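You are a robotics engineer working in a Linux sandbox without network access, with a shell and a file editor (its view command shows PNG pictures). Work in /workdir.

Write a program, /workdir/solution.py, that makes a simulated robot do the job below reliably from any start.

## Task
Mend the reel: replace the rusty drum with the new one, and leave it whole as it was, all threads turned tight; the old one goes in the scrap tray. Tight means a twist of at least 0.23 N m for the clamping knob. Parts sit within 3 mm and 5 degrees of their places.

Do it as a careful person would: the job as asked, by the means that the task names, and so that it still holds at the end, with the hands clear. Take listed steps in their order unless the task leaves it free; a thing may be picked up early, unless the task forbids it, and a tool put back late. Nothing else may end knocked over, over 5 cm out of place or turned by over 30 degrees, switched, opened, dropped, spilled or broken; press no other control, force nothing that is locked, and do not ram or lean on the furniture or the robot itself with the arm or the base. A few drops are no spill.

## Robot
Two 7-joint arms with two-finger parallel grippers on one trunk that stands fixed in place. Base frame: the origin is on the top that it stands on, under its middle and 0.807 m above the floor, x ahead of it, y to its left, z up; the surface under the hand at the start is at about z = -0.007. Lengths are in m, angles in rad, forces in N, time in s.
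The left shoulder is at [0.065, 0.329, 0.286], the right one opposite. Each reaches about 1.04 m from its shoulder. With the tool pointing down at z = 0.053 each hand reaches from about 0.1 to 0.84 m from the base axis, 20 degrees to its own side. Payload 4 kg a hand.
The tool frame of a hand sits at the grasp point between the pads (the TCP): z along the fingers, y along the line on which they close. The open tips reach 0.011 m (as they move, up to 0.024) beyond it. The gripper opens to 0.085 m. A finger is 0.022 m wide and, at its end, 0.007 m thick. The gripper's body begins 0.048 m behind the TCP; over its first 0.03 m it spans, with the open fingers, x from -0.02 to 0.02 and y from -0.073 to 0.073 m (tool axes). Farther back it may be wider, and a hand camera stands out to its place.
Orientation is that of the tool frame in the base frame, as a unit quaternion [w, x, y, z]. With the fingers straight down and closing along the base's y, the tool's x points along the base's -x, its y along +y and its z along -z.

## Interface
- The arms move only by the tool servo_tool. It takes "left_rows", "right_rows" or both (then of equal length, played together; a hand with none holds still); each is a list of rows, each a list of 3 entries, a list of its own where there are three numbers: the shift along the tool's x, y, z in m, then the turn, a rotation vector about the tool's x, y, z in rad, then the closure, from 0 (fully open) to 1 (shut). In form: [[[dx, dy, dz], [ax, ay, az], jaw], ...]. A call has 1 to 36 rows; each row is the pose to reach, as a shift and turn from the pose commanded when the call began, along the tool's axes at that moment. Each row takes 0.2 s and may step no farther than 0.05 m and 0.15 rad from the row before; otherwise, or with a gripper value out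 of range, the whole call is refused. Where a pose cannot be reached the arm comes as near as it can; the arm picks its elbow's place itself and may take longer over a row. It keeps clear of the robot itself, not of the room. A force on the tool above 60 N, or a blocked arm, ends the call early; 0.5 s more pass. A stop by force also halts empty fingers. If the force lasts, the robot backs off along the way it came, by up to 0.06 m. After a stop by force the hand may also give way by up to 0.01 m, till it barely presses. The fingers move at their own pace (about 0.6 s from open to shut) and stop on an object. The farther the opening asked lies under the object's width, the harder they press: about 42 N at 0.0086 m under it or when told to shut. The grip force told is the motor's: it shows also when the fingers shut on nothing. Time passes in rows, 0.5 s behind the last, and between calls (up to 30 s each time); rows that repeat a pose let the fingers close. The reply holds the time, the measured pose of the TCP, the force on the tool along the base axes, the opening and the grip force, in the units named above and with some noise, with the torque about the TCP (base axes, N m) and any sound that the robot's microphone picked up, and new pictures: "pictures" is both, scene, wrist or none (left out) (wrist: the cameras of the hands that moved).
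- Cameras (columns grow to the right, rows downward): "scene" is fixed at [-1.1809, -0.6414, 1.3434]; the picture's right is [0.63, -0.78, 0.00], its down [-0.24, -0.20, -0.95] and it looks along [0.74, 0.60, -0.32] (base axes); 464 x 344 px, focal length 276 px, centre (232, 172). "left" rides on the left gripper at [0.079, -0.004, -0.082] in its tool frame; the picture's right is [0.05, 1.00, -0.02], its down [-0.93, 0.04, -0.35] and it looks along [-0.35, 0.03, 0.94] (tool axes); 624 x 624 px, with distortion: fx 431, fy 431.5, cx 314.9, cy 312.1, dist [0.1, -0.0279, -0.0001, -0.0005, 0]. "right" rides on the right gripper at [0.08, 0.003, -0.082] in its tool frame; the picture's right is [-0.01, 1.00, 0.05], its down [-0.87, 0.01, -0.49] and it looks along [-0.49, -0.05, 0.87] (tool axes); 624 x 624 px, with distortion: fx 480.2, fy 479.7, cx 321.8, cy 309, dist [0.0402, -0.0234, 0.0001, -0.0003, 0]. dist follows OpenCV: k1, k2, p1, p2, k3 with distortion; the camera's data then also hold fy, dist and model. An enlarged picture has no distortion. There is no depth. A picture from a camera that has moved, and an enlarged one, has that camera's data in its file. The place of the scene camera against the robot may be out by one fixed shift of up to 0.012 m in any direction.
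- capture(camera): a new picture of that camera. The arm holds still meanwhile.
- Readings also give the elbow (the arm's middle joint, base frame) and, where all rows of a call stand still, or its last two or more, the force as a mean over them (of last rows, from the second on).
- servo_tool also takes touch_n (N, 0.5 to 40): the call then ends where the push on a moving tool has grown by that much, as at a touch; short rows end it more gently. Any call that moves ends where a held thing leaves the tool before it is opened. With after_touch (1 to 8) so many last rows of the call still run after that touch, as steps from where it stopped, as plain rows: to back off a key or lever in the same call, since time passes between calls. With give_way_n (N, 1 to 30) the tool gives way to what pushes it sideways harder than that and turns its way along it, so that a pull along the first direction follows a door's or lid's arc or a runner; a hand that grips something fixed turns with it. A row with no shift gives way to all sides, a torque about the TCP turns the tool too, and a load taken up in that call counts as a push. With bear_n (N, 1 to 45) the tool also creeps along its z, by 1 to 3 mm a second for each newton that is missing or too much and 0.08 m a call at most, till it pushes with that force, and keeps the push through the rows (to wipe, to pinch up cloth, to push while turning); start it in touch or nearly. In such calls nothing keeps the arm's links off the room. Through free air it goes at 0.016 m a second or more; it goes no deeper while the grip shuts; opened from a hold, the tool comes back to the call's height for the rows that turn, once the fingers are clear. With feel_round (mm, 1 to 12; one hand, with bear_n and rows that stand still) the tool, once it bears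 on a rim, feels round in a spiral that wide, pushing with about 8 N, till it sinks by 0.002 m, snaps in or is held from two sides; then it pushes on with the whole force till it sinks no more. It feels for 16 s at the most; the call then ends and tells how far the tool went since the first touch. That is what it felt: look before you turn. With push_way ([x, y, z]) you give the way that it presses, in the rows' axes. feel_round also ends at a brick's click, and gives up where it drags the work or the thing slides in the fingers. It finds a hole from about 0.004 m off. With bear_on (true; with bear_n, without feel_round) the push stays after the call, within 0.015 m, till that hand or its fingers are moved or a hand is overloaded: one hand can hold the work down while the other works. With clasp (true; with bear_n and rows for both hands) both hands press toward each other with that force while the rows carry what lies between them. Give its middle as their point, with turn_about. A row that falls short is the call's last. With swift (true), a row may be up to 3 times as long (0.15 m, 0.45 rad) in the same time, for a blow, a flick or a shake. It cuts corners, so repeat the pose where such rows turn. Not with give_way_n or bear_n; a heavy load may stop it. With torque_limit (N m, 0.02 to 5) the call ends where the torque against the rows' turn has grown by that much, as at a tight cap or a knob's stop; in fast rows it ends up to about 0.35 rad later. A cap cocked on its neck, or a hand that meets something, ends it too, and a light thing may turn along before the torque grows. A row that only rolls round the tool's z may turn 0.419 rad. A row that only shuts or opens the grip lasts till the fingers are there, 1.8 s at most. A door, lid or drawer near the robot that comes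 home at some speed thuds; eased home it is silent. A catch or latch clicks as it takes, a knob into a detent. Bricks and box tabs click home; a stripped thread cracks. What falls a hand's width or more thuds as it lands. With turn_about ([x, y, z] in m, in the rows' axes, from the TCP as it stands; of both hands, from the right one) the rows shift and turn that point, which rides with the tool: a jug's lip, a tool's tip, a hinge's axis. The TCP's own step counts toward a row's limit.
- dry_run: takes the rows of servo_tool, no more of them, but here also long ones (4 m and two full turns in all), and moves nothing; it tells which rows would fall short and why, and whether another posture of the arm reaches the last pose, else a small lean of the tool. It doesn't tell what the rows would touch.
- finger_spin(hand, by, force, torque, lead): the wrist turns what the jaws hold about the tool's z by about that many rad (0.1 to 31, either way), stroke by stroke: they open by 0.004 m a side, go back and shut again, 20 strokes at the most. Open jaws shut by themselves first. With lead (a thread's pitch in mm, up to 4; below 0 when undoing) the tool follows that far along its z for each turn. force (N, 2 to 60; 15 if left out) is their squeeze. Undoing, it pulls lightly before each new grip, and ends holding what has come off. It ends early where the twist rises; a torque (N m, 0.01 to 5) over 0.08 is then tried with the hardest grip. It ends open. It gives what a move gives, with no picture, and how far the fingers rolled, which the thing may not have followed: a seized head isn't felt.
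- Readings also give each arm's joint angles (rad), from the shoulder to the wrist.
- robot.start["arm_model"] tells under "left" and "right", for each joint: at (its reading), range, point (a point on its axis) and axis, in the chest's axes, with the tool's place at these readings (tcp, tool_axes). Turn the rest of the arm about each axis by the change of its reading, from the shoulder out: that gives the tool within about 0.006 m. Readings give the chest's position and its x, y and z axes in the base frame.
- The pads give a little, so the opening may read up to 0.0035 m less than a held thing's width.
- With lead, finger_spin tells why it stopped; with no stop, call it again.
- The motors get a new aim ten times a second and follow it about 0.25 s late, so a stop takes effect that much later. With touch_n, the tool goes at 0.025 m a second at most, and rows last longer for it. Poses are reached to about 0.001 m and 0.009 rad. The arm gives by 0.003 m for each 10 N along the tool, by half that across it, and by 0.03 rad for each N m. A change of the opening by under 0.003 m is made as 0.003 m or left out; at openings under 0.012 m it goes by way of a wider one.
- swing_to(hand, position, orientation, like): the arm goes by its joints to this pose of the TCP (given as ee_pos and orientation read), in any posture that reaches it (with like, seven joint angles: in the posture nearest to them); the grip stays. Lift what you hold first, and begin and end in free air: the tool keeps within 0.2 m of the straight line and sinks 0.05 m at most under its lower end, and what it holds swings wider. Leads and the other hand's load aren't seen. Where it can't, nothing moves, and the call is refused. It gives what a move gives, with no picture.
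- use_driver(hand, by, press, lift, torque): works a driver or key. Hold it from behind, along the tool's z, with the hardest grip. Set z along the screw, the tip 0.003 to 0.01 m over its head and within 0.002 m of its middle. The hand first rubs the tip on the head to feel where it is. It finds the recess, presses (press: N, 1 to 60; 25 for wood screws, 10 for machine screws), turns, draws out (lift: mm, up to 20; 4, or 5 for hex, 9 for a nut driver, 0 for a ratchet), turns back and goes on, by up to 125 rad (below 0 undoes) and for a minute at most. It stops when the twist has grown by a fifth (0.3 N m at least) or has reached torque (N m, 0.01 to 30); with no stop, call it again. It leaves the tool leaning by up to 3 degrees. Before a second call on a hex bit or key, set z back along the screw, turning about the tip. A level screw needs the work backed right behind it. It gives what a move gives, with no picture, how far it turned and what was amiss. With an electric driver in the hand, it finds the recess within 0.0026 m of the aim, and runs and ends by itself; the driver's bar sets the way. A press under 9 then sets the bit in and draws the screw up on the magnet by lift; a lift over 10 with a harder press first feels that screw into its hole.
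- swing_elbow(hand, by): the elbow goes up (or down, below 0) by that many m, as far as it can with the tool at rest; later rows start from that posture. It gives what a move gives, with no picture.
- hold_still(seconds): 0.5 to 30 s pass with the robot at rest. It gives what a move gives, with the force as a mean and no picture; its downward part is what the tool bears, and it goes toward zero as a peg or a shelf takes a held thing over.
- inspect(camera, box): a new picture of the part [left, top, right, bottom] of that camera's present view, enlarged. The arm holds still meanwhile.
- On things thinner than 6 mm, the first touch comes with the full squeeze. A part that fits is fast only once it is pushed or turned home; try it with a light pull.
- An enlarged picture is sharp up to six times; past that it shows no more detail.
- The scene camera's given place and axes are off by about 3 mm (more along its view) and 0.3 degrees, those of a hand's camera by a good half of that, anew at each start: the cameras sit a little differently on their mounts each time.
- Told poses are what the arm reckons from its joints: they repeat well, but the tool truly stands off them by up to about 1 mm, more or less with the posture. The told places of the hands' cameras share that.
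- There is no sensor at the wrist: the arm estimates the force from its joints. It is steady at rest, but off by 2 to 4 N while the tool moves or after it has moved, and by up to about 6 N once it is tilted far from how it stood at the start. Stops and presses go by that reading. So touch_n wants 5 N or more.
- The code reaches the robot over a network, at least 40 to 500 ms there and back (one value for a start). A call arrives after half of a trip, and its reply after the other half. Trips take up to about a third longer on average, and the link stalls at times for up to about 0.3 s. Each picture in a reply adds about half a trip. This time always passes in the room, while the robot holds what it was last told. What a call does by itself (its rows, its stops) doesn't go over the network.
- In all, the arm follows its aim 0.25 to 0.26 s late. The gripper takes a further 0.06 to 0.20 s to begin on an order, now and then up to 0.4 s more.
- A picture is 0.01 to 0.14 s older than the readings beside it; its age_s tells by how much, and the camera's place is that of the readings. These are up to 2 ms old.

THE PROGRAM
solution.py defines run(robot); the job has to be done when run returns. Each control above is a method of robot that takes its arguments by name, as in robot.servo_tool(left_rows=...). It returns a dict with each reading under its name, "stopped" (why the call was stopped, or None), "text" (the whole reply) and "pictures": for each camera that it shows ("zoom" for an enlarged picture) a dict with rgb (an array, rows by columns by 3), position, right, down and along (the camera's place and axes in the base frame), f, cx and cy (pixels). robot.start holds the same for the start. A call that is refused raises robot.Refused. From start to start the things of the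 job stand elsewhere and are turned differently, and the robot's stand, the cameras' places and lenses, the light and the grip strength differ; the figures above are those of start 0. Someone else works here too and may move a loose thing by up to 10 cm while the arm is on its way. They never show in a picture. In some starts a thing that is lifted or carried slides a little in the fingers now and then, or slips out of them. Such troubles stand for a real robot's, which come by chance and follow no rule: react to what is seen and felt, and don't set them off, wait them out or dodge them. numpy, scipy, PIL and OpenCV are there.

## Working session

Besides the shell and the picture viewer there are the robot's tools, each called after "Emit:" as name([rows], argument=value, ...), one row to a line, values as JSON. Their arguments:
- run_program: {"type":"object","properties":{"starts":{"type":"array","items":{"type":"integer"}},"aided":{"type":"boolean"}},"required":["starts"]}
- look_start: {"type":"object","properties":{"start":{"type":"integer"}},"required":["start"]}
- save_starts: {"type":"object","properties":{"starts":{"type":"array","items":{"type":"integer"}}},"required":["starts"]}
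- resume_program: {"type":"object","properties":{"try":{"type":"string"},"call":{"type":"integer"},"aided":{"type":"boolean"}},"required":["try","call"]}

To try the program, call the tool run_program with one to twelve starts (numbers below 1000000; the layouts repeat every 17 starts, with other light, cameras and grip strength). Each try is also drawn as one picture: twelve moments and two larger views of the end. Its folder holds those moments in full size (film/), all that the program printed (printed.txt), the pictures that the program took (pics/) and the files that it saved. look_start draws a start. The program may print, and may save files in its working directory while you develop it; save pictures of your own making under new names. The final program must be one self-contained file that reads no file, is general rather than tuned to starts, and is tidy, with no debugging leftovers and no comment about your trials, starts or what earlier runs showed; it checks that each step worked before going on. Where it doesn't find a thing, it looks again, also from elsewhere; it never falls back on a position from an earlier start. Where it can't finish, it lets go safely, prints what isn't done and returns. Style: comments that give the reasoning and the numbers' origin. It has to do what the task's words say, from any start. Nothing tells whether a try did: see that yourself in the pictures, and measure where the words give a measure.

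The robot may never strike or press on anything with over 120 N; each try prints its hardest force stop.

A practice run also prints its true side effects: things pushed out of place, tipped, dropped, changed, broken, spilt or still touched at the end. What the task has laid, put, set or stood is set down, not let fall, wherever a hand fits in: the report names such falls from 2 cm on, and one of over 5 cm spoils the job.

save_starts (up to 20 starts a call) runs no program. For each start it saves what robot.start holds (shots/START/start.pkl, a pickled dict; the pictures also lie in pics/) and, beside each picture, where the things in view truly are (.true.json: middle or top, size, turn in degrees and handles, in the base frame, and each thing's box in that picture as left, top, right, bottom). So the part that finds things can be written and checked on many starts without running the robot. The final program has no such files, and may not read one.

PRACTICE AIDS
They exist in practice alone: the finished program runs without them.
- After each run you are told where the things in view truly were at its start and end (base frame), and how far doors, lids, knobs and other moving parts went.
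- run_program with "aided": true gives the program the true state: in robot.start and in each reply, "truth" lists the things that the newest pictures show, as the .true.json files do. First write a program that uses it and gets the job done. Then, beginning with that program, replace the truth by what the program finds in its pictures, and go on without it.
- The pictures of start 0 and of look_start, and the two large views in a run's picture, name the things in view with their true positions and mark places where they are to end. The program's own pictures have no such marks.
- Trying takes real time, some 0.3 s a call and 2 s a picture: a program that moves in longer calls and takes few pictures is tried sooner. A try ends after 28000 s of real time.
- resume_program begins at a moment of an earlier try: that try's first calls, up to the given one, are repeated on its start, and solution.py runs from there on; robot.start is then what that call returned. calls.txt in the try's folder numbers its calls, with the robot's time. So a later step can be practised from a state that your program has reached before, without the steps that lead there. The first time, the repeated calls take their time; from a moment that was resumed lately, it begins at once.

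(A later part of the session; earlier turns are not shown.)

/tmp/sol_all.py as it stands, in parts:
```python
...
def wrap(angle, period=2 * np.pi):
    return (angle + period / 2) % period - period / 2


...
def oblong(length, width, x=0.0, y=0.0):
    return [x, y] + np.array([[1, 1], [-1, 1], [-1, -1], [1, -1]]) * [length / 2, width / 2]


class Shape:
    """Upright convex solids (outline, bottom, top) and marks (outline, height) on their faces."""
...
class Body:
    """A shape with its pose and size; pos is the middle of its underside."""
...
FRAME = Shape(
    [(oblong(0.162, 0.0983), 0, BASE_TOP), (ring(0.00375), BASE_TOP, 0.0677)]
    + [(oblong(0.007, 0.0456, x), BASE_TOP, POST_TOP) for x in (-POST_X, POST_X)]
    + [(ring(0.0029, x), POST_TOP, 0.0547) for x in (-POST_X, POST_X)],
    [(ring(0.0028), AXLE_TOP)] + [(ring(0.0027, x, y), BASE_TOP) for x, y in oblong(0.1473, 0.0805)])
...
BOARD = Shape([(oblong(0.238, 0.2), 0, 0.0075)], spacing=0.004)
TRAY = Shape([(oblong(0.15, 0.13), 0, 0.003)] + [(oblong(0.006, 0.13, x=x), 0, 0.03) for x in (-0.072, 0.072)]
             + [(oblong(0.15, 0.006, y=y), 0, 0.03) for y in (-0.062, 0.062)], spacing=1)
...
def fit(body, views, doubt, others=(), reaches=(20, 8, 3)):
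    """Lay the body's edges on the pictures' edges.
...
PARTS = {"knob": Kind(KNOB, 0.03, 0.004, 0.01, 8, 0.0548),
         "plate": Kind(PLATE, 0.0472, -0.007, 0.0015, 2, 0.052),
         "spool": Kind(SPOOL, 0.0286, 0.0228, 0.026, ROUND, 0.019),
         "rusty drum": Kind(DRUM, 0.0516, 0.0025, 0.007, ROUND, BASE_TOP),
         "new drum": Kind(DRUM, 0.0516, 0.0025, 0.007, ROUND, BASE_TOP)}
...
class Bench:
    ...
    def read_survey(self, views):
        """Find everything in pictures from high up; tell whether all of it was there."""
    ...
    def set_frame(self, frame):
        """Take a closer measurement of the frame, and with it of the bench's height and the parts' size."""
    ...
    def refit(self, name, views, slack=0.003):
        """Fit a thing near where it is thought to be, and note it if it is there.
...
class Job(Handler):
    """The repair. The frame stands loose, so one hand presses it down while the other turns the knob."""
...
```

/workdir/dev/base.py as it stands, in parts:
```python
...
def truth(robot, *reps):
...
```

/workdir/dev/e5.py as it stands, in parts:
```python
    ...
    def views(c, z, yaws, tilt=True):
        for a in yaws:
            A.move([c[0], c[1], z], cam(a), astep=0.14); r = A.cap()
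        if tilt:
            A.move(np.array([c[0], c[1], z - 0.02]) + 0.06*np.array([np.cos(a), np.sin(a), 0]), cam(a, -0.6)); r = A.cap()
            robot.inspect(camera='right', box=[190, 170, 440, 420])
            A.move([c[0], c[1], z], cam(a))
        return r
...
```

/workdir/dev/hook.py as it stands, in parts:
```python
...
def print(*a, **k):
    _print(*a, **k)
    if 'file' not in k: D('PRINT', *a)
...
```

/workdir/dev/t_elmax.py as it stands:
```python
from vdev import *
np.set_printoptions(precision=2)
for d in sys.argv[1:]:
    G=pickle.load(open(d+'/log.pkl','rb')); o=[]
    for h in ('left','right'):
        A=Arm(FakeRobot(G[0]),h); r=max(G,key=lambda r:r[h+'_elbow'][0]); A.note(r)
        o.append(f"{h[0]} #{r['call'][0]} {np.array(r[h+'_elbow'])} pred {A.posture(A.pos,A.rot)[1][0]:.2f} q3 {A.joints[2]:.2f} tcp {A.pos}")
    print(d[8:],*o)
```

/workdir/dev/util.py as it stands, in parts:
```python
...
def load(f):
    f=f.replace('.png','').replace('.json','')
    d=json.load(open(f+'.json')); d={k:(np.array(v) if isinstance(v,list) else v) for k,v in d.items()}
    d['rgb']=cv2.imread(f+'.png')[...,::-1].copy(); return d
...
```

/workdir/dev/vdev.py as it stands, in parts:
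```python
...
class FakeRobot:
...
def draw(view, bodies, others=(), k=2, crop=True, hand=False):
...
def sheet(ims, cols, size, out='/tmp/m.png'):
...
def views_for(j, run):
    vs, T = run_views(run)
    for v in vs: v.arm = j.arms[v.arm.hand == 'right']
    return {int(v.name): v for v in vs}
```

Emit:
run_program(starts=[26,32,22,28,23,29], aided=true)

```text
start 26: the program ran to its end; ended at 227 s after 67 calls; force stops 0; side effects: none; picture: runs/027_start26/film.png
truly, at the start (base frame, m): reel frame middle [0.248, -0.044, 0.033], turned -67.0 degrees; new drum middle [0.218, -0.324, 0.014], turned -32.0 degrees; strap spool middle [0.248, -0.044, 0.034], turned -67.0 degrees; side plate middle [0.248, -0.044, 0.052], turned -67.0 degrees; clamping knob middle [0.248, -0.044, 0.063], turned -17.0 degrees; reel scrap top [0.167, 0.159, 0.003], turned -87.0 degrees; punch waste drawer middle [0.46, 0.361, 0.011], slid to 0.0 (shut 0.0, open 0.117); punch lever middle [0.554, 0.362, 0.281], turned to -0.0 degrees (shut 0.0, open 60.0); heavy hole punch middle [0.496, 0.362, 0.05], turned -89.0 degrees; punch pins middle [0.565, 0.362, 0.074], slid to -0.0 (shut 0.0, open 0.015); reel leaflet middle [0.551, -0.106, 0.267], turned -96.0 degrees; scrap tray middle [0.167, 0.159, 0.013], turned -87.0 degrees; leaflet riser middle [0.533, -0.104, 0.067], turned -96.0 degrees; reel parts board middle [0.259, -0.335, 0.008], turned -86.0 degrees; postage label printer print button middle [0.499, -0.471, 0.093], slid to -0.0 (shut 0.0, open 0.002); label roll lid middle [0.576, -0.443, 0.097], turned to -0.0 degrees (shut 0.0, open 100.0)
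truly, at the end (base frame, m): reel frame middle [0.248, -0.045, 0.033], turned -67.0 degrees; new drum middle [0.218, -0.324, 0.014], turned -32.0 degrees; strap spool middle [0.248, -0.045, 0.034], turned -67.0 degrees; side plate middle [0.248, -0.045, 0.052], turned -67.0 degrees; clamping knob middle [0.248, -0.045, 0.064], turned 118.0 degrees; reel scrap top [0.167, 0.159, 0.003], turned -87.0 degrees; receipt pad middle [0.182, -0.677, 0.002], turned -86.0 degrees; calculator four key middle [0.204, -0.812, 0.019], slid to -0.0 (shut 0.0, open 0.002); calculator seven key middle [0.233, -0.81, 0.022], slid to -0.0 (shut 0.0, open 0.002); calculator one key middle [0.175, -0.815, 0.016], slid to -0.0 (shut 0.0, open 0.002); calculator clear key middle [0.146, -0.817, 0.013], slid to -0.0 (shut 0.0, open 0.002); reel parts board middle [0.259, -0.335, 0.008], turned -86.0 degrees; calculator five key middle [0.206, -0.842, 0.019], slid to -0.0 (shut 0.0, open 0.002); calculator eight key middle [0.235, -0.84, 0.022], slid to -0.0 (shut 0.0, open 0.002); calculator two key middle [0.177, -0.844, 0.016], slid to -0.0 (shut 0.0, open 0.002); calculator zero key middle [0.148, -0.847, 0.013], slid to -0.0 (shut 0.0, open 0.002)
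truly, parts that move: punch waste drawer slides from 0 (shut) to 117 (open) mm: 0 at the start, 0 to 0 on the way, 0 at the end; punch lever turns from 0 (shut) to 60 (open) degrees: -0 at the start, -0 to -0 on the way, -0 at the end; punch pins slides from 0 (shut) to 15 (open) mm: -0 at the start, -0 to -0 on the way, -0 at the end; postage label printer print button slides from 0 (shut) to 2 (open) mm: -0 at the start, -0 to -0 on the way, -0 at the end; label roll lid turns from 0 (shut) to 100 (open) degrees: -0 at the start, -0 to -0 on the way, -0 at the end; calculator four key slides from 0 (shut) to 2 (open) mm: -0 at the start, -0 to -0 on the way, -0 at the end; calculator seven key slides from 0 (shut) to 2 (open) mm: -0 at the start, -0 to -0 on the way, -0 at the end; calculator one key slides from 0 (shut) to 2 (open) mm: -0 at the start, -0 to -0 on the way, -0 at the end
calls 67 pictures 17

start 32: the program ran to its end; ended at 216 s after 67 calls; force stops 0; side effects: none; picture: runs/027_start32/film.png
truly, at the start (base frame, m): reel frame middle [0.201, -0.037, 0.03], turned -82.0 degrees; new drum middle [0.316, -0.27, 0.01], turned -140.0 degrees; strap spool middle [0.201, -0.037, 0.031], turned -82.0 degrees; side plate middle [0.201, -0.037, 0.05], turned -82.0 degrees; clamping knob middle [0.201, -0.037, 0.062], turned -55.0 degrees; reel scrap top [0.22, 0.179, -0.002], turned -119.0 degrees; punch lever middle [0.538, 0.364, 0.27], turned to -0.0 degrees (shut 0.0, open 60.0); reel leaflet middle [0.565, -0.078, 0.261], turned -85.0 degrees; punch pins middle [0.548, 0.365, 0.067], slid to -0.0 (shut 0.0, open 0.015); reel parts board middle [0.295, -0.295, 0.003], turned -87.0 degrees; leaflet riser middle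 [0.547, -0.08, 0.061], turned -85.0 degrees; heavy hole punch middle [0.481, 0.362, 0.044], turned -87.0 degrees; punch waste drawer middle [0.446, 0.36, 0.006], slid to 0.0 (shut 0.0, open 0.115); alkaline battery middle [0.067, -0.225, 0.0], turned -28.0 degrees; postage label printer print button middle [0.514, -0.47, 0.088], slid to -0.0 (shut 0.0, open 0.002); label roll lid middle [0.59, -0.439, 0.092], turned to -0.0 degrees (shut 0.0, open 100.0)
truly, at the end (base frame, m): reel frame middle [0.209, -0.042, 0.03], turned -78.0 degrees; new drum middle [0.316, -0.27, 0.01], turned -140.0 degrees; strap spool middle [0.209, -0.042, 0.031], turned -78.0 degrees; side plate middle [0.209, -0.042, 0.05], turned -78.0 degrees; clamping knob middle [0.209, -0.042, 0.062], turned 53.0 degrees; reel scrap top [0.22, 0.179, -0.002], turned -119.0 degrees; receipt pad middle [0.205, -0.687, -0.004], turned -84.0 degrees; calculator four key middle [0.232, -0.822, 0.014], slid to -0.0 (shut 0.0, open 0.002); calculator one key middle [0.203, -0.825, 0.011], slid to -0.0 (shut 0.0, open 0.002); calculator seven key middle [0.26, -0.818, 0.017], slid to -0.0 (shut 0.0, open 0.002); calculator clear key middle [0.174, -0.828, 0.008], slid to -0.0 (shut 0.0, open 0.002); calculator five key middle [0.235, -0.852, 0.014], slid to -0.0 (shut 0.0, open 0.002); calculator two key middle [0.206, -0.855, 0.011], slid to -0.0 (shut 0.0, open 0.002); calculator eight key middle [0.264, -0.848, 0.017], slid to -0.0 (shut 0.0, open 0.002); postage label printer print button middle [0.514, -0.47, 0.088], slid to -0.0 (shut 0.0, open 0.002); punch lever middle [0.538, 0.364, 0.27], turned to -0.0 degrees (shut 0.0, open 60.0)
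truly, parts that move: punch lever turns from 0 (shut) to 60 (open) degrees: -0 at the start, -0 to -0 on the way, -0 at the end; punch pins slides from 0 (shut) to 15 (open) mm: -0 at the start, -0 to -0 on the way, -0 at the end; punch waste drawer slides from 0 (shut) to 115 (open) mm: 0 at the start, 0 to 0 on the way, 0 at the end; postage label printer print button slides from 0 (shut) to 2 (open) mm: -0 at the start, -0 to -0 on the way, -0 at the end; label roll lid turns from 0 (shut) to 100 (open) degrees: -0 at the start, -0 to -0 on the way, -0 at the end; calculator clear key slides from 0 (shut) to 2 (open) mm: -0 at the start, -0 to -0 on the way, -0 at the end; calculator zero key slides from 0 (shut) to 2 (open) mm: -0 at the start, -0 to -0 on the way, -0 at the end; postal scale tare button slides from 0 (shut) to 2 (open) mm: -0 at the start, -0 to -0 on the way, -0 at the end
calls 67 pictures 17

start 22: the program ran to its end; ended at 222 s after 67 calls; force stops 0; side effects: none; picture: runs/027_start22/film.png
truly, at the start (base frame, m): reel frame middle [0.318, -0.041, 0.027], turned -52.0 degrees; new drum middle [0.316, -0.299, 0.008], turned 56.0 degrees; strap spool middle [0.318, -0.041, 0.028], turned -52.0 degrees; side plate middle [0.318, -0.041, 0.045], turned -52.0 degrees; reel scrap top [0.232, 0.204, -0.003], turned -73.0 degrees; reel leaflet middle [0.578, -0.079, 0.261], turned -86.0 degrees; leaflet riser middle [0.559, -0.08, 0.06], turned -86.0 degrees; postage label printer print button middle [0.614, -0.47, 0.088], slid to -0.0 (shut 0.0, open 0.002); label roll lid middle [0.689, -0.438, 0.091], turned to -0.0 degrees (shut 0.0, open 100.0); reel parts board middle [0.284, -0.335, 0.001], turned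 -85.0 degrees; punch lever middle [0.626, 0.364, 0.269], turned to -0.0 degrees (shut 0.0, open 60.0); postage label printer middle [0.643, -0.441, 0.039], turned -87.0 degrees; postage label printer plug middle [0.802, -0.512, 0.162], turned -87.0 degrees; scrap tray middle [0.232, 0.204, 0.006], turned -73.0 degrees; punch pins middle [0.636, 0.365, 0.067], slid to -0.0 (shut 0.0, open 0.015)
truly, at the end (base frame, m): reel frame middle [0.318, -0.042, 0.027], turned -52.0 degrees; new drum middle [0.316, -0.299, 0.008], turned 56.0 degrees; strap spool middle [0.318, -0.042, 0.028], turned -52.0 degrees; side plate middle [0.318, -0.042, 0.045], turned -52.0 degrees; clamping knob middle [0.318, -0.042, 0.056], turned 83.0 degrees; reel scrap top [0.232, 0.204, -0.003], turned -73.0 degrees; receipt pad middle [0.308, -0.692, -0.005], turned -84.0 degrees; reel parts board middle [0.284, -0.335, 0.001], turned -85.0 degrees; small blue t-shirt middle [0.137, -0.873, 0.027], its own corners (two of the hem, then the upper outer ends) [[0.058, -0.886, -0.006], [0.129, -0.87, -0.006], [0.192, -0.968, -0.006], [0.078, -0.801, -0.006]], the middle of its top edge [0.226, -0.892, 0.001], 19% lying open
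truly, parts that move: postage label printer print button slides from 0 (shut) to 2 (open) mm: -0 at the start, -0 to -0 on the way, -0 at the end; label roll lid turns from 0 (shut) to 100 (open) degrees: -0 at the start, -0 to -0 on the way, -0 at the end; punch lever turns from 0 (shut) to 60 (open) degrees: -0 at the start, -0 to -0 on the way, -0 at the end; punch pins slides from 0 (shut) to 15 (open) mm: -0 at the start, -0 to -0 on the way, -0 at the end; punch waste drawer slides from 0 (shut) to 115 (open) mm: 0 at the start, 0 to 0 on the way, 0 at the end; top left bench drawer slides from 0 (shut) to 450 (open) mm: 0 at the start, 0 to 0 on the way, 0 at the end; middle left bench drawer slides from 0 (shut) to 450 (open) mm: 0 at the start, 0 to 0 on the way, 0 at the end
calls 67 pictures 17

start 28: the program ran to its end; ended at 217 s after 68 calls; force stops 0; side effects: none; picture: runs/027_start28/film.png
truly, at the start (base frame, m): reel frame middle [0.225, -0.021, 0.025], turned -86.0 degrees; new drum middle [0.206, -0.38, 0.006], turned -45.0 degrees; strap spool middle [0.225, -0.021, 0.026], turned -86.0 degrees; side plate middle [0.225, -0.021, 0.044], turned -86.0 degrees; clamping knob middle [0.225, -0.021, 0.054], turned -86.0 degrees; reel scrap top [0.248, 0.178, -0.005], turned -113.0 degrees; reel leaflet middle [0.594, -0.134, 0.259], turned -99.0 degrees; reel parts board middle [0.263, -0.375, 0.0], turned -83.0 degrees; leaflet riser middle [0.576, -0.131, 0.059], turned -99.0 degrees; postage label printer print button middle [0.539, -0.495, 0.082], slid to -0.0 (shut 0.0, open 0.002); label roll lid middle [0.614, -0.471, 0.085], turned to -0.0 degrees (shut 0.0, open 100.0); postage label printer middle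 [0.57, -0.469, 0.035], turned -92.0 degrees; scrap tray middle [0.248, 0.178, 0.005], turned -113.0 degrees; punch lever middle [0.624, 0.334, 0.266], turned to -0.0 degrees (shut 0.0, open 60.0); alkaline battery middle [0.057, -0.225, -0.002], turned -83.0 degrees
truly, at the end (base frame, m): reel frame middle [0.225, -0.022, 0.025], turned -86.0 degrees; new drum middle [0.206, -0.38, 0.006], turned -45.0 degrees; strap spool middle [0.225, -0.022, 0.026], turned -86.0 degrees; side plate middle [0.225, -0.022, 0.044], turned -86.0 degrees; clamping knob middle [0.225, -0.022, 0.054], turned 49.0 degrees; reel scrap top [0.248, 0.178, -0.005], turned -113.0 degrees; receipt pad middle [0.213, -0.689, -0.006], turned -89.0 degrees; reel parts board middle [0.263, -0.375, 0.0], turned -83.0 degrees; calculator four key middle [0.23, -0.825, 0.011], slid to -0.0 (shut 0.0, open 0.002); calculator clear key middle [0.172, -0.828, 0.005], slid to -0.0 (shut 0.0, open 0.002); calculator seven key middle [0.259, -0.824, 0.014], slid to -0.0 (shut 0.0, open 0.002); calculator five key middle [0.231, -0.855, 0.011], slid to -0.0 (shut 0.0, open 0.002); small blue t-shirt middle [0.028, -0.855, 0.025], its own corners (two of the hem, then the upper outer ends) [[-0.052, -0.861, -0.007], [0.019, -0.851, -0.008], [0.073, -0.954, -0.008], [-0.025, -0.777, -0.008]], the middle of its top edge [0.114, -0.881, -0.001], 19% lying open; postal scale tare button middle [0.435, -0.761, 0.019], slid to -0.0 (shut 0.0, open 0.002); desk calculator middle [0.243, -0.87, 0.005], turned -88.0 degrees
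truly, parts that move: postage label printer print button slides from 0 (shut) to 2 (open) mm: -0 at the start, -0 to -0 on the way, -0 at the end; label roll lid turns from 0 (shut) to 100 (open) degrees: -0 at the start, -0 to -0 on the way, -0 at the end; punch lever turns from 0 (shut) to 60 (open) degrees: -0 at the start, -0 to -0 on the way, -0 at the end; calculator one key slides from 0 (shut) to 2 (open) mm: -0 at the start, -0 to -0 on the way, -0 at the end; calculator four key slides from 0 (shut) to 2 (open) mm: -0 at the start, -0 to -0 on the way, -0 at the end; calculator clear key slides from 0 (shut) to 2 (open) mm: -0 at the start, -0 to -0 on the way, -0 at the end; calculator two key slides from 0 (shut) to 2 (open) mm: -0 at the start, -0 to -0 on the way, -0 at the end; calculator five key slides from 0 (shut) to 2 (open) mm: -0 at the start, -0 to -0 on the way, -0 at the end
calls 68 pictures 17

start 23: the program ran to its end; ended at 218 s after 67 calls; force stops 0; side effects: none; picture: runs/027_start23/film.png
truly, at the start (base frame, m): reel frame middle [0.264, -0.072, 0.031], turned -64.0 degrees; new drum middle [0.251, -0.354, 0.012], turned -57.0 degrees; strap spool middle [0.264, -0.072, 0.032], turned -64.0 degrees; side plate middle [0.264, -0.072, 0.05], turned -64.0 degrees; clamping knob middle [0.264, -0.072, 0.062], turned 106.0 degrees; reel scrap top [0.305, 0.206, 0.0], turned -104.0 degrees; postage label printer print button middle [0.572, -0.437, 0.092], slid to -0.0 (shut 0.0, open 0.002); reel leaflet middle [0.612, -0.065, 0.264], turned -93.0 degrees; label roll lid middle [0.651, -0.414, 0.095], turned to -0.0 degrees (shut 0.0, open 100.0); postage label printer middle [0.605, -0.411, 0.043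], turned -93.0 degrees; leaflet riser middle [0.593, -0.064, 0.064], turned -93.0 degrees; reel parts board middle [0.278, -0.332, 0.005], turned -114.0 degrees; scrap tray middle [0.305, 0.206, 0.01], turned -104.0 degrees; postage label printer plug middle [0.755, -0.499, 0.166], turned -93.0 degrees; punch lever middle [0.676, 0.391, 0.277], turned to -0.0 degrees (shut 0.0, open 60.0)
truly, at the end (base frame, m): reel frame middle [0.265, -0.073, 0.031], turned -65.0 degrees; new drum middle [0.251, -0.354, 0.012], turned -57.0 degrees; strap spool middle [0.265, -0.073, 0.032], turned -65.0 degrees; side plate middle [0.265, -0.073, 0.05], turned -65.0 degrees; clamping knob middle [0.265, -0.073, 0.063], turned -119.0 degrees; reel scrap top [0.305, 0.206, 0.0], turned -104.0 degrees; receipt pad middle [0.244, -0.624, -0.001], turned -90.0 degrees; calculator clear key middle [0.2, -0.762, 0.011], slid to -0.0 (shut 0.0, open 0.002); calculator one key middle [0.229, -0.761, 0.014], slid to -0.0 (shut 0.0, open 0.002); calculator four key middle [0.258, -0.761, 0.016], slid to -0.0 (shut 0.0, open 0.002); calculator seven key middle [0.287, -0.76, 0.019], slid to -0.0 (shut 0.0, open 0.002); small blue t-shirt middle [0.055, -0.786, 0.031], its own corners (two of the hem, then the upper outer ends) [[-0.025, -0.79, -0.002], [0.046, -0.782, -0.002], [0.099, -0.886, -0.002], [0.004, -0.708, -0.002]], the middle of its top edge [0.141, -0.814, 0.005], 19% lying open; calculator zero key middle [0.2, -0.792, 0.011], slid to -0.0 (shut 0.0, open 0.002); calculator two key middle [0.229, -0.791, 0.014], slid to -0.0 (shut 0.0, open 0.002); calculator five key middle [0.258, -0.791, 0.016], slid to -0.0 (shut 0.0, open 0.002); calculator eight key middle [0.287,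 -0.79, 0.019], slid to -0.0 (shut 0.0, open 0.002)
truly, parts that move: postage label printer print button slides from 0 (shut) to 2 (open) mm: -0 at the start, -0 to -0 on the way, -0 at the end; label roll lid turns from 0 (shut) to 100 (open) degrees: -0 at the start, -0 to -0 on the way, -0 at the end; punch lever turns from 0 (shut) to 60 (open) degrees: -0 at the start, -0 to -0 on the way, -0 at the end; punch waste drawer slides from 0 (shut) to 117 (open) mm: 0 at the start, 0 to 0 on the way, 0 at the end; postal scale tare button slides from 0 (shut) to 2 (open) mm: -0 at the start, -0 to -0 on the way, -0 at the end; calculator clear key slides from 0 (shut) to 2 (open) mm: -0 at the start, -0 to -0 on the way, -0 at the end; calculator one key slides from 0 (shut) to 2 (open) mm: -0 at the start, -0 to -0 on the way, -0 at the end; calculator four key slides from 0 (shut) to 2 (open) mm: -0 at the start, -0 to -0 on the way, -0 at the end
calls 67 pictures 17

start 29: the program ran to its end; ended at 222 s after 67 calls; force stops 0; side effects: none; picture: runs/027_start29/film.png
truly, at the start (base frame, m): reel frame middle [0.25, -0.054, 0.034], turned -55.0 degrees; new drum middle [0.25, -0.242, 0.015], turned -163.0 degrees; strap spool middle [0.25, -0.054, 0.035], turned -55.0 degrees; side plate middle [0.25, -0.054, 0.053], turned -55.0 degrees; clamping knob middle [0.25, -0.054, 0.064], turned -180.0 degrees; reel scrap top [0.239, 0.249, 0.004], turned -85.0 degrees; reel leaflet middle [0.552, -0.101, 0.267], turned -99.0 degrees; leaflet riser middle [0.534, -0.098, 0.067], turned -99.0 degrees; reel parts board middle [0.24, -0.32, 0.008], turned -105.0 degrees; label roll lid middle [0.567, -0.475, 0.093], turned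 to -0.0 degrees (shut 0.0, open 100.0); postage label printer middle [0.523, -0.47, 0.044], turned -96.0 degrees; scrap tray middle [0.239, 0.249, 0.015], turned -85.0 degrees; punch lever middle [0.644, 0.327, 0.271], turned to -0.0 degrees (shut 0.0, open 60.0); punch waste drawer middle [0.554, 0.337, 0.011], slid to 0.0 (shut 0.0, open 0.113); postage label printer plug middle [0.667, -0.567, 0.169], turned -96.0 degrees; heavy hole punch middle [0.588, 0.333, 0.049], turned -96.0 degrees
truly, at the end (base frame, m): reel frame middle [0.25, -0.055, 0.034], turned -55.0 degrees; new drum middle [0.25, -0.242, 0.015], turned -163.0 degrees; strap spool middle [0.25, -0.055, 0.035], turned -55.0 degrees; side plate middle [0.25, -0.055, 0.053], turned -55.0 degrees; clamping knob middle [0.25, -0.055, 0.065], turned -45.0 degrees; reel scrap top [0.239, 0.249, 0.004], turned -85.0 degrees; receipt pad middle [0.15, -0.659, 0.002], turned -93.0 degrees; calculator seven key middle [0.184, -0.797, 0.023], slid to -0.0 (shut 0.0, open 0.002); calculator four key middle [0.155, -0.796, 0.02], slid to -0.0 (shut 0.0, open 0.002); calculator one key middle [0.126, -0.795, 0.017], slid to -0.0 (shut 0.0, open 0.002); calculator clear key middle [0.097, -0.794, 0.014], slid to -0.0 (shut 0.0, open 0.002); calculator eight key middle [0.182, -0.827, 0.023], slid to -0.0 (shut 0.0, open 0.002); calculator five key middle [0.153, -0.826, 0.02], slid to -0.0 (shut 0.0, open 0.002); postal scale tare button middle [0.365, -0.749, 0.027], slid to -0.0 (shut 0.0, open 0.002); calculator two key middle [0.125, -0.825, 0.017], slid to -0.0 (shut 0.0, open 0.002); calculator zero key middle [0.096, -0.824, 0.014], slid to -0.0 (shut 0.0, open 0.002)
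truly, parts that move: label roll lid turns from 0 (shut) to 100 (open) degrees: -0 at the start, -0 to -0 on the way, -0 at the end; punch lever turns from 0 (shut) to 60 (open) degrees: -0 at the start, -0 to -0 on the way, -0 at the end; punch waste drawer slides from 0 (shut) to 113 (open) mm: 0 at the start, 0 to 0 on the way, 0 at the end; calculator one key slides from 0 (shut) to 2 (open) mm: -0 at the start, -0 to -0 on the way, -0 at the end; calculator clear key slides from 0 (shut) to 2 (open) mm: -0 at the start, -0 to -0 on the way, -0 at the end; calculator two key slides from 0 (shut) to 2 (open) mm: -0 at the start, -0 to -0 on the way, -0 at the end; calculator three key slides from 0 (shut) to 2 (open) mm: -0 at the start, -0 to -0 on the way, -0 at the end; calculator equals key slides from 0 (shut) to 2 (open) mm: -0 at the start, -0 to -0 on the way, -0 at the end
calls 67 pictures 17
```

```bash
cd /workdir/dev; python3 t_elmax.py ../runs/027*; grep -h -E "turning|hold|stroke" ../runs/027*/dbg.txt | cut -c1-150; python3 - <<'E'
from vdev import *
np.set_printoptions(precision=3)
for run in ('027_start32','027_start26'):
    G=pickle.load(open(f'../runs/{run}/log.pkl','rb'))
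    for r in G[44:67]:
        print(r['call'][0], r['call'][1][:5], [k[:5] for k in r['call'][2] if 'rows' in k or k=='hand'], np.array(r['left_ee_pos']), np.round(r['left_joint angles'],2), np.round(r['left_elbow'][0],3), r['left_force'], r['right_force'], r['right_ft_torque'][2])
E
```

```text
027_start22 l #49 [0.33 0.22 0.59] pred 0.33 q3 -0.00 tcp [0.31 0.05 0.02] r #58 [ 0.28 -0.24  0.63] pred 0.20 q3 -0.59 tcp [ 0.32 -0.04  0.08]
027_start23 l #49 [0.32 0.19 0.59] pred 0.31 q3 -0.01 tcp [0.26 0.02 0.02] r #59 [ 0.25 -0.25  0.65] pred 0.17 q3 -0.62 tcp [ 0.26 -0.07  0.08]
027_start26 l #58 [0.34 0.25 0.59] pred 0.32 q3 -0.16 tcp [0.26 0.04 0.03] r #58 [ 0.24 -0.23  0.65] pred 0.16 q3 -0.58 tcp [ 0.25 -0.04  0.08]
027_start28 l #54 [0.34 0.24 0.59] pred 0.32 q3 -0.11 tcp [0.27 0.06 0.02] r #32 [ 0.25 -0.25  0.65] pred 0.15 q3 -0.78 tcp [ 0.25 -0.04  0.12]
027_start29 l #58 [0.34 0.22 0.58] pred 0.33 q3 -0.08 tcp [0.25 0.03 0.03] r #58 [ 0.25 -0.23  0.65] pred 0.16 q3 -0.61 tcp [ 0.25 -0.06  0.08]
027_start32 l #58 [0.33 0.24 0.59] pred 0.32 q3 -0.16 tcp [0.25 0.05 0.02] r #58 [ 0.23 -0.21  0.65] pred 0.14 q3 -0.64 tcp [ 0.2  -0.04  0.08]
[43 t=147] turning [0.09, -0.35, -0.1, 0.6, -0.0] 4s
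[49 t=170] hold [-0.9  0.1 -0.8] [-2.8  6.  24.6]
[58 t=193]   stroke None 2.35 tq -0.02 w 29.2 over 0.2 [-1.5 -0.4  1. ] [-0.  -0.1  0.4] H 24.0
[43 t=144] turning [0.07, -0.52, -0.14, 0.59, -1.51] 4s
[49 t=165] hold [-0.3 -0.6 -1.8] [-4.4  3.  24.9]
[58 t=190]   stroke None 2.36 tq 0.01 w 30.0 over 1.9 [-1.9 -2.  -0.3] [ 0.  -0.5  0.6] H 24.3
[43 t=147] turning [0.08, -0.72, -0.23, 0.62, 0.77] 4s
[49 t=170] hold [ 0.2 -0.2 -2.6] [ 1.7  3.8 25.1]
[58 t=195]   stroke None 2.35 tq -0.04 w 29.6 over 1.5 [ 1.5  0.2 -2.3] [0.7 2.3 0.6] H 23.9
[44 t=141] turning [0.07, -0.52, 0.22, 0.58, -0.12] 4s
[50 t=162] hold [-0.5  0.5 -0.8] [ 0.5  1.1 24.6]
[59 t=187]   stroke None 2.36 tq -0.04 w 29.6 over 1.1 [-0.2 -0.8  3.7] [-0.2 -0.5  0.8] H 24.2
[43 t=142] turning [0.07, -0.52, -0.36, 0.65, 0.74] 4s
[49 t=165] hold [ 0.4 -0.3 -2.2] [ 0.   2.6 25.1]
[58 t=191]   stroke None 2.36 tq 0.03 w 30.0 over 1.5 [-0.8 -1.5  0.5] [ 0.3 -0.9  0.3] H 24.8
[43 t=140] turning [0.07, -0.34, -0.01, 0.58, -0.01] 4s
[49 t=163] hold [-0.7  0.4  0.6] [ 0.5  3.4 24.7]
[58 t=187]   stroke None 2.36 tq -0.08 w 31.4 over 1.9 [-8.3 -4.1  1.9] [-2.8 -2.3  0.5] H 25.3
45 servo ['left_'] [0.242 0.041 0.122] [ 0.39  0.41 -0.12  2.36 -1.09  0.61 -0.68] 0.216 [-0.8, -0.2, 2.5] [-1.5, 1.4, -2.1] 0.07
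46 servo ['left_'] [0.242 0.041 0.122] [ 0.39  0.41 -0.12  2.36 -1.09  0.61 -0.68] 0.215 [-0.8, -0.2, 2.5] [-1.5, 1.5, -2.1] 0.07
47 servo ['left_'] [0.245 0.049 0.124] [ 0.37  0.4  -0.11  2.37 -1.08  0.62 -0.66] 0.214 [-0.5, 0.2, 2.5] [-1.5, 1.5, -2.2] 0.07
48 servo ['left_'] [0.244 0.049 0.025] [ 0.34  0.74 -0.16  2.42 -1.68  0.47  0.06] 0.33 [-0.1, -0.1, 3.4] [-1.5, 1.4, -2.1] 0.07
49 servo ['left_'] [0.244 0.049 0.024] [ 0.34  0.75 -0.16  2.42 -1.71  0.48  0.1 ] 0.333 [0.5, 3.4, 24.7] [-1.5, 1.4, -2.2] 0.08
50 swing ['hand'] [0.244 0.049 0.024] [ 0.34  0.75 -0.16  2.42 -1.71  0.48  0.1 ] 0.333 [0.5, 3.2, 24.5] [-0.6, 0.8, 0.1] -0.01
51 servo ['right'] [0.244 0.049 0.024] [ 0.34  0.76 -0.16  2.42 -1.71  0.48  0.1 ] 0.333 [0.5, 3.2, 24.6] [-0.7, -0.9, 0.2] 0.04
52 servo ['right'] [0.244 0.049 0.024] [ 0.34  0.76 -0.16  2.42 -1.71  0.48  0.1 ] 0.333 [0.5, 3.1, 24.6] [-0.6, -0.9, 0.2] 0.05
53 servo ['right'] [0.244 0.049 0.024] [ 0.34  0.76 -0.16  2.42 -1.71  0.48  0.1 ] 0.333 [0.4, 3.2, 24.6] [-2.0, 0.7, 0.0] 0.08
54 servo ['right'] [0.244 0.049 0.024] [ 0.34  0.76 -0.16  2.42 -1.71  0.48  0.1 ] 0.333 [0.5, 3.2, 24.7] [-1.0, 1.7, 2.6] -0.08
55 servo ['right'] [0.244 0.049 0.024] [ 0.34  0.76 -0.16  2.42 -1.71  0.48  0.1 ] 0.333 [0.5, 3.1, 24.6] [-1.0, 1.7, 2.6] -0.08
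56 servo ['right'] [0.244 0.049 0.024] [ 0.34  0.76 -0.16  2.42 -1.71  0.48  0.1 ] 0.333 [0.5, 3.0, 24.5] [-0.3, 0.6, 1.1] -0.03
57 servo ['right'] [0.244 0.049 0.024] [ 0.34  0.76 -0.16  2.42 -1.71  0.48  0.1 ] 0.333 [0.4, 3.1, 24.6] [-1.0, -0.8, 1.2] -0.03
58 servo ['right'] [0.245 0.048 0.024] [ 0.34  0.75 -0.16  2.42 -1.71  0.48  0.1 ] 0.333 [1.6, 0.3, 25.3] [-8.3, -4.1, 1.9] -0.11
59 servo ['right'] [0.245 0.048 0.024] [ 0.34  0.75 -0.16  2.42 -1.71  0.48  0.1 ] 0.333 [1.7, 0.4, 25.2] [-1.8, 0.2, 0.0] -0.07
60 servo ['right'] [0.245 0.048 0.024] [ 0.34  0.75 -0.16  2.42 -1.71  0.48  0.1 ] 0.333 [1.7, 0.4, 25.7] [-2.6, 0.0, 0.8] -0.06
61 servo ['right'] [0.245 0.048 0.024] [ 0.34  0.75 -0.16  2.42 -1.71  0.48  0.1 ] 0.333 [1.7, 0.3, 25.4] [-1.7, 0.2, -0.8] -0.04
62 servo ['right'] [0.245 0.048 0.024] [ 0.34  0.75 -0.16  2.42 -1.71  0.48  0.1 ] 0.333 [1.7, 0.3, 25.4] [-1.7, 0.1, -0.8] -0.03
63 servo ['right'] [0.245 0.048 0.024] [ 0.34  0.75 -0.16  2.42 -1.71  0.48  0.1 ] 0.333 [1.8, 0.3, 25.4] [-1.1, -0.8, -0.1] -0.17
64 swing ['hand'] [0.245 0.048 0.024] [ 0.34  0.75 -0.16  2.42 -1.71  0.48  0.1 ] 0.333 [1.5, 0.3, 25.4] [0.6, -0.4, -1.0] 0.06
65 servo ['left_'] [0.244 0.048 0.115] [ 0.38  0.42 -0.11  2.37 -1.12  0.6  -0.63] 0.222 [-0.3, 0.1, 1.4] [0.6, -0.4, -1.1] 0.05
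66 servo ['left_'] [0.294 0.212 0.309] [ 0.43 -0.32 -0.01  2.15 -0.02  1.02  0.03] -0.059 [0.5, -1.6, 0.9] [0.6, -0.4, -1.0] 0.05
67 swing ['hand'] [0.167 0.569 0.31 ] [-1.16 -0.32  0.    2.15 -0.01  1.02  0.02] 0.002 [1.4, -1.7, 1.5] [0.6, -0.4, -1.0] 0.06
45 servo ['left_'] [0.26  0.042 0.13 ] [ 0.33  0.41 -0.12  2.34 -1.1   0.65 -1.45] 0.221 [1.1, 1.1, -0.7] [0.7, 0.3, -2.9] -0.05
46 servo ['left_'] [0.259 0.043 0.13 ] [ 0.33  0.41 -0.12  2.34 -1.1   0.65 -1.44] 0.221 [1.2, 1.2, -0.6] [1.0, 0.5, -2.8] -0.05
47 servo ['left_'] [0.262 0.04  0.129] [ 0.33  0.42 -0.12  2.34 -1.11  0.64 -1.45] 0.223 [0.8, 1.7, -1.0] [0.9, 0.6, -2.8] -0.06
48 servo ['left_'] [0.263 0.04  0.033] [ 0.3   0.74 -0.17  2.38 -1.63  0.51 -0.8 ] 0.333 [2.2, 0.8, 0.5] [0.7, 0.4, -2.9] -0.04
49 servo ['left_'] [0.263 0.04  0.027] [ 0.3   0.77 -0.16  2.38 -1.67  0.52 -0.74] 0.34 [1.7, 3.8, 25.1] [0.7, 0.4, -2.9] -0.04
50 swing ['hand'] [0.263 0.04  0.027] [ 0.3   0.77 -0.16  2.38 -1.67  0.52 -0.74] 0.341 [1.6, 3.2, 24.8] [1.7, -2.6, -1.4] 0.17
51 servo ['right'] [0.263 0.039 0.027] [ 0.3   0.77 -0.16  2.38 -1.67  0.52 -0.74] 0.341 [1.5, 2.8, 24.6] [-0.2, -3.2, -1.1] -0.03
52 servo ['right'] [0.263 0.039 0.027] [ 0.3   0.77 -0.16  2.38 -1.67  0.52 -0.74] 0.341 [1.5, 2.8, 24.7] [-0.4, -2.9, -1.2] -0.03
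53 servo ['right'] [0.262 0.04  0.027] [ 0.3   0.77 -0.16  2.38 -1.67  0.52 -0.74] 0.341 [1.6, 2.7, 24.7] [0.1, -0.1, -1.5] -0.02
54 servo ['right'] [0.262 0.04  0.027] [ 0.3   0.77 -0.16  2.38 -1.67  0.52 -0.74] 0.341 [1.5, 2.6, 24.6] [1.0, -0.1, -1.3] -0.06
55 servo ['right'] [0.262 0.039 0.027] [ 0.3   0.77 -0.16  2.38 -1.67  0.52 -0.74] 0.341 [1.6, 2.5, 24.6] [1.0, 0.0, -1.6] -0.06
56 servo ['right'] [0.262 0.039 0.027] [ 0.3   0.77 -0.16  2.38 -1.67  0.52 -0.74] 0.341 [1.7, 2.4, 24.5] [0.3, -0.3, -2.1] -0.02
57 servo ['right'] [0.262 0.039 0.027] [ 0.3   0.77 -0.16  2.38 -1.67  0.52 -0.74] 0.341 [1.8, 2.1, 24.4] [-0.9, -0.7, -2.3] -0.07
58 servo ['right'] [0.263 0.038 0.027] [ 0.3   0.77 -0.16  2.38 -1.67  0.52 -0.74] 0.341 [0.7, 0.9, 23.9] [1.5, 0.2, -2.3] -0.11
59 servo ['right'] [0.263 0.038 0.027] [ 0.3   0.77 -0.16  2.38 -1.67  0.52 -0.74] 0.341 [0.8, 0.9, 24.0] [0.6, 0.5, -2.0] -0.15
60 servo ['right'] [0.263 0.038 0.027] [ 0.3   0.77 -0.16  2.38 -1.67  0.52 -0.74] 0.341 [0.9, 0.8, 23.9] [0.4, -0.4, -2.0] -0.08
61 servo ['right'] [0.263 0.038 0.027] [ 0.3   0.77 -0.16  2.38 -1.67  0.52 -0.74] 0.341 [0.9, 0.8, 24.0] [1.2, -0.5, -3.6] 0.01
62 servo ['right'] [0.263 0.038 0.027] [ 0.3   0.77 -0.16  2.38 -1.67  0.52 -0.74] 0.341 [0.9, 0.7, 24.0] [1.3, -0.6, -3.6] 0.01
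63 servo ['right'] [0.263 0.038 0.027] [ 0.3   0.77 -0.16  2.38 -1.67  0.52 -0.74] 0.341 [0.9, 0.8, 24.0] [2.0, -1.4, -2.4] 0.13
64 swing ['hand'] [0.263 0.038 0.027] [ 0.3   0.77 -0.16  2.38 -1.67  0.52 -0.74] 0.341 [0.9, 0.6, 23.8] [3.3, 2.3, -3.4] -0.15
65 servo ['left_'] [0.263 0.039 0.121] [ 0.34  0.44 -0.12  2.34 -1.15  0.63 -1.4 ] 0.231 [1.4, -0.8, -1.1] [3.3, 2.3, -3.3] -0.15
66 servo ['left_'] [0.297 0.22  0.31 ] [ 0.39 -0.32 -0.02  2.15 -0.02  1.02  0.03] -0.062 [-0.1, -0.7, -0.3] [3.3, 2.1, -3.2] -0.16
67 swing ['hand'] [0.167 0.569 0.31 ] [-1.16 -0.32  0.    2.15 -0.01  1.02  0.02] 0.002 [1.0, -0.3, 0.9] [3.5, 2.2, -3.3] -0.16
```

```bash
cd /workdir/dev; cut -c1-170 ../runs/027_start32/dbg.txt; python3 - <<'E'
from vdev import *
G=pickle.load(open(f'../runs/027_start32/log.pkl','rb'))
for r in G:
    t={x['name']:x for x in r.get('truth') or []}
    if 'reel frame' in t and r['pictures']: print(r['call'][0], t['reel frame']['centre'], t['reel frame']['yaw'], t.get('clamping knob',{}).get('yaw'))
E
```

```text
[26 t=62] found new drum True 0.70
[26 t=62] survey True 30s
[36 t=117]   fit knob ok 0.45 d [ 0.1 -0.3  1.5] dyaw 5.1 tilt 0.0 h 56.2 TRUE err [ 1.1 -5.7  2.6] tilt 0
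[36 t=117]   fit knob ok 0.47 d [ 0.  -0.1  0.3] dyaw -0.1 tilt 0.0 h 56.4 TRUE err [ 1.2 -6.2  2.5] tilt 0
[39 t=126]   touch [-0.1  0.5  8.6] [-0.5  0.2  0.8]
[40 t=127]   touch [-0.1  0.6  8.6] [-0.9  0.7  0.2]
[41 t=128] calibrated right [ 5.4  0.6 -5.3 -5.9  0.2  0.8] [ 5.1 -2.1  3.4  1.  -0.2  3. ] top -7.1 scale 1.049
[43 t=140] turning [0.07, -0.34, -0.01, 0.58, -0.01] 4s
[46 t=155]   fit frame ok 0.57 d [2.  8.5 0. ] dyaw 0.2 tilt 0.0 h 0.0 TRUE err [ 3.1  2.8 -1.6] tilt 0
[49 t=163] hold [-0.7  0.4  0.6] [ 0.5  3.4 24.7]
[52 t=173]   fit frame ok 0.68 d [ 2.7 -2.   0. ] dyaw -0.2 tilt 0.0 h 0.0 TRUE err [ 5.8  1.7 -1.6] tilt 0
[52 t=173]   fit knob ok 0.86 d [ 0.1  0.4 -0.3] dyaw -0.4 tilt 0.0 h 56.2 TRUE err [ 6.   1.8 -1.1] tilt 0
[58 t=187]   stroke None 2.36 tq -0.08 w 31.4 over 1.9 [-8.3 -4.1  1.9] [-2.8 -2.3  0.5] H 25.3
[62 t=195]   fit frame ok 0.63 d [ 7.5 -4.1  0. ] dyaw 4.1 tilt 0.0 h 0.0 TRUE err [ 5.3  1.6 -1.6] tilt 0
[62 t=195]   fit knob ok 0.85 d [0.1 0.  0. ] dyaw 13.8 tilt 0.0 h 56.6 TRUE err [ 5.6  1.7 -0.6] tilt 0
[67 t=216] PRINT calls 67 pictures 17
8 [0.201, -0.037, 0.03] -82.0 -55.0
10 [0.201, -0.037, 0.03] -82.0 -55.0
12 [0.201, -0.037, 0.03] -82.0 -55.0
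14 [0.201, -0.037, 0.03] -82.0 -55.0
16 [0.201, -0.037, 0.03] -82.0 -55.0
18 [0.201, -0.037, 0.03] -82.0 -55.0
20 [0.201, -0.037, 0.03] -82.0 -55.0
22 [0.201, -0.037, 0.03] -82.0 -55.0
24 [0.201, -0.037, 0.03] -82.0 -55.0
26 [0.201, -0.037, 0.03] -82.0 -55.0
29 [0.201, -0.037, 0.03] -82.0 -55.0
31 [0.201, -0.037, 0.03] -82.0 -55.0
34 [0.201, -0.037, 0.03] -82.0 -55.0
36 [0.201, -0.037, 0.03] -82.0 -55.0
46 [0.201, -0.037, 0.03] -82.0 -55.0
52 [0.201, -0.038, 0.03] -82.0 -55.0
62 [0.209, -0.042, 0.03] -78.0 53.0
```

```bash
cd /workdir/dev; cat > t_cal.py <<'E'
from vdev import *
import time
np.set_printoptions(precision=1)
def survey_job(run):
    """cached survey"""
    f=f'/tmp/sv_{run}.pkl'
    j = Job(FakeRobot(pickle.load(open('/workdir/shots/0/start.pkl', 'rb')))); V=views_for(j,run); vs=list(V.values())
    j.views=vs[:10]
    steps = Shape([(oblong(0.4, 2, 0.165), 0, 0.137), (oblong(0.4, 2, 0.2), 0, 0.2), (oblong(0.4, 2, 0.24), 0, 0.4)], spacing=1)
    sh = dict(frame=FRAME, tray=TRAY, board=BOARD, riser=steps, **{k: v.shape for k, v in PARTS.items()})
    if not os.path.exists(f):
        assert j.read_survey(j.views)
        pickle.dump(({k:(v.pos,v.rot,v.scale) for k,v in j.things.items()},j.top,j.scale,j.taken,[a.bench_tint for a in j.arms]),open(f,'wb'))
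    th,j.top,j.scale,j.taken,ti=pickle.load(open(f,'rb')); j.things={k:Body(sh[k],*v) for k,v in th.items()}
    for a,t in zip(j.arms,ti): a.bench_tint=t
    return j,vs
def err(b,v):
    t=v.truth['reel frame']; return f"err {1000*(b.pos-np.r_[t['centre'][:2],t['foot_top_z'][0]])} yaw {np.degrees(wrap(b.yaw-np.radians(t['yaw']),np.pi)):.1f} s {b.scale:.3f}/{t['size'][0]/.162:.3f}"
if __name__=='__main__':
  for run in sys.argv[1:]:
    j,vs=survey_job(run); views=vs[10:14]; arm=views[0].arm
    print(run,'survey',err(j.things['frame'],views[0]))
    for reaches in ((24, 12, 6, 3), (4, 3)):
        reel = fit(j.reel(), views, [0.003, 0.003, 0.005, 0, 0, 0.02, 0.01, 0.002, 0.002, 0] + [0.003] * 3, reaches=reaches)
        arm.mount_error += reel.mount_change; j.set_frame(reel); j.refit('knob',views)
        print(f'   {reel.match:.2f}',err(reel,views[0]),1000*arm.mount_error)
    sheet([draw(v,[j.reel()]) for v in views],2,500)
E
python3 t_cal.py 027_start32; grep -h calibrated ../runs/02[567]*/dbg.txt | cut -c1-150
```

```text
027_start32 survey err [ 2.9 -5.2  9.5] yaw 0.0 s 1.026/1.049
   0.53 err [ 1.1 -5.4  2.8] yaw 0.1 s 1.048/1.049 [ 4.6 -2.3  0.   0.7 -0.6  1.3]
   0.55 err [ 1.1 -5.8  2.3] yaw -0.0 s 1.049/1.049 [ 5.1 -2.1  0.   1.  -0.2  3. ]
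[45 t=137] calibrated right [-1.3 -0.4  2.3 -0.3  0.1  3.4] [ 0.7 -1.5  0.4 -1.5 -0.9  0.5] top -6.7 scale 1.027
[46 t=136] calibrated right [-2.5  0.5 -3.4 -0.3 -1.5 -8.4] [-0.6 -2.3 -0.3 -0.7  1.1 -4.1] top -9.1 scale 1.036
[44 t=138] calibrated right [-0.8  1.1 -0.4 -0.   0.9 -1. ] [ 2.4 -0.1 -0.6 -3.5 -2.6 -2.2] top -10.0 scale 1.030
[45 t=134] calibrated right [ 1.7  2.1 -4.6  2.5  0.1 -1.7] [ 1.5 -1.2 -0.9  3.7 -0.6  1.5] top -4.9 scale 0.998
[44 t=139] calibrated right [ 0.4  1.7 -0.5  2.  -4.2  0.1] [ 1.7  0.3 -3.3 -1.9  1.3 -2.7] top -3.0 scale 1.004
[44 t=133] calibrated right [-1.5 -0.7  0.5 -3.2 -1.2  1.7] [-0.8 -0.6  4.  -0.5  0.3  1.8] top -7.4 scale 1.000
[44 t=144] calibrated right [-1.  -0.1 -0.5 -0.1  0.5 -0.6] [ 2.2 -1.9 -2.6 -2.2 -1.5 -1. ] top -0.8 scale 0.998
[44 t=137] calibrated right [ 0.5  0.2 -5.  -3.   0.8 -0.7] [ 2.5  1.5 -0.3 -0.9 -0.9  0.2] top -3.9 scale 0.990
[43 t=146] calibrated right [-3.   1.1  2.4 -0.4 -3.7  0.2] [-0.2 -1.   0.7  1.4 -2.9  5. ] top -7.2 scale 1.013
[44 t=141] calibrated right [-0.2  2.2 -3.8 -0.2 -5.2 -0.8] [-1.3 -1.2 -0.1  1.7 -3.6 -1.4] top -7.0 scale 0.981
[45 t=146] calibrated right [-2.2  2.9 -1.2 -1.8 -0.6 -3.2] [-0.8 -1.2  0.2 -1.4  0.9 -0.2] top -6.6 scale 1.023
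[44 t=137] calibrated right [-1.9 -1.1  1.1 -2.  -1.8  2.7] [-0.3 -0.7 -1.   2.3 -0.5 -1.1] top -1.2 scale 0.981
[46 t=147] calibrated right [-2.2  1.8 -1.5  0.1  0.5  1.8] [-0.6 -1.4 -0.4  1.4  1.3  0.4] top -9.8 scale 1.034
[45 t=133] calibrated right [ 1.2  0.9 -3.2 -2.2 -4.3  2.4] [-1.2  0.1  0.3 -0.2 -2.1 -0.1] top -9.2 scale 0.985
[42 t=129] calibrated right [-0.7 -0.3 -0.6 -4.9 -2.6  0.9] [ 0.9 -0.6  3.7  0.5 -0.1 -1.2] top -0.3 scale 0.992
[45 t=133] calibrated right [-2.7 -0.6 -3.  -1.6  1.5 -4.9] [ 1.1 -0.1 -3.4 -1.3  1.8 -2.1] top -6.9 scale 0.986
[42 t=130] calibrated right [ 8.5  0.4 -4.4 -5.8 -2.6 -0.4] [ 5.9 -2.4  3.8  2.   0.6 -3.8] top -6.8 scale 1.045
[46 t=144] calibrated right [-1.7  0.4 -3.   0.7  2.8 -0.6] [-0.1  0.9  2.1 -2.8  0.7  0.6] top -7.3 scale 0.971
[41 t=136] calibrated right [ 0.4  1.9 -4.2  0.2 -6.4 -2.2] [-1.4 -1.5  0.   1.6 -3.9 -6.1] top -6.6 scale 0.979
[41 t=134] calibrated right [-0.6  0.8 -3.6 -2.6 -0.3 -1.6] [ 1.9 -1.3 -0.6 -3.1 -0.2 -1. ] top -3.5 scale 1.005
[41 t=136] calibrated right [-2.4 -1.2  1.8 -0.9 -3.9  0.9] [ 1.9 -0.4 -0.6  2.6 -1.2  2.9] top -0.9 scale 0.980
[42 t=130] calibrated right [ 0.6  1.4 -2.8 -2.3 -4.3  2.7] [-1.6  0.1  0.3  0.4  0.2 -0.9] top -9.0 scale 0.983
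[41 t=131] calibrated right [-0.5 -0.6 -0.5 -5.1 -2.7  2. ] [ 0.8 -0.4  3.5  2.   2.  -0. ] top -0.6 scale 0.993
[41 t=128] calibrated right [ 5.4  0.6 -5.3 -5.9  0.2  0.8] [ 5.1 -2.1  3.4  1.  -0.2  3. ] top -7.1 scale 1.049
```

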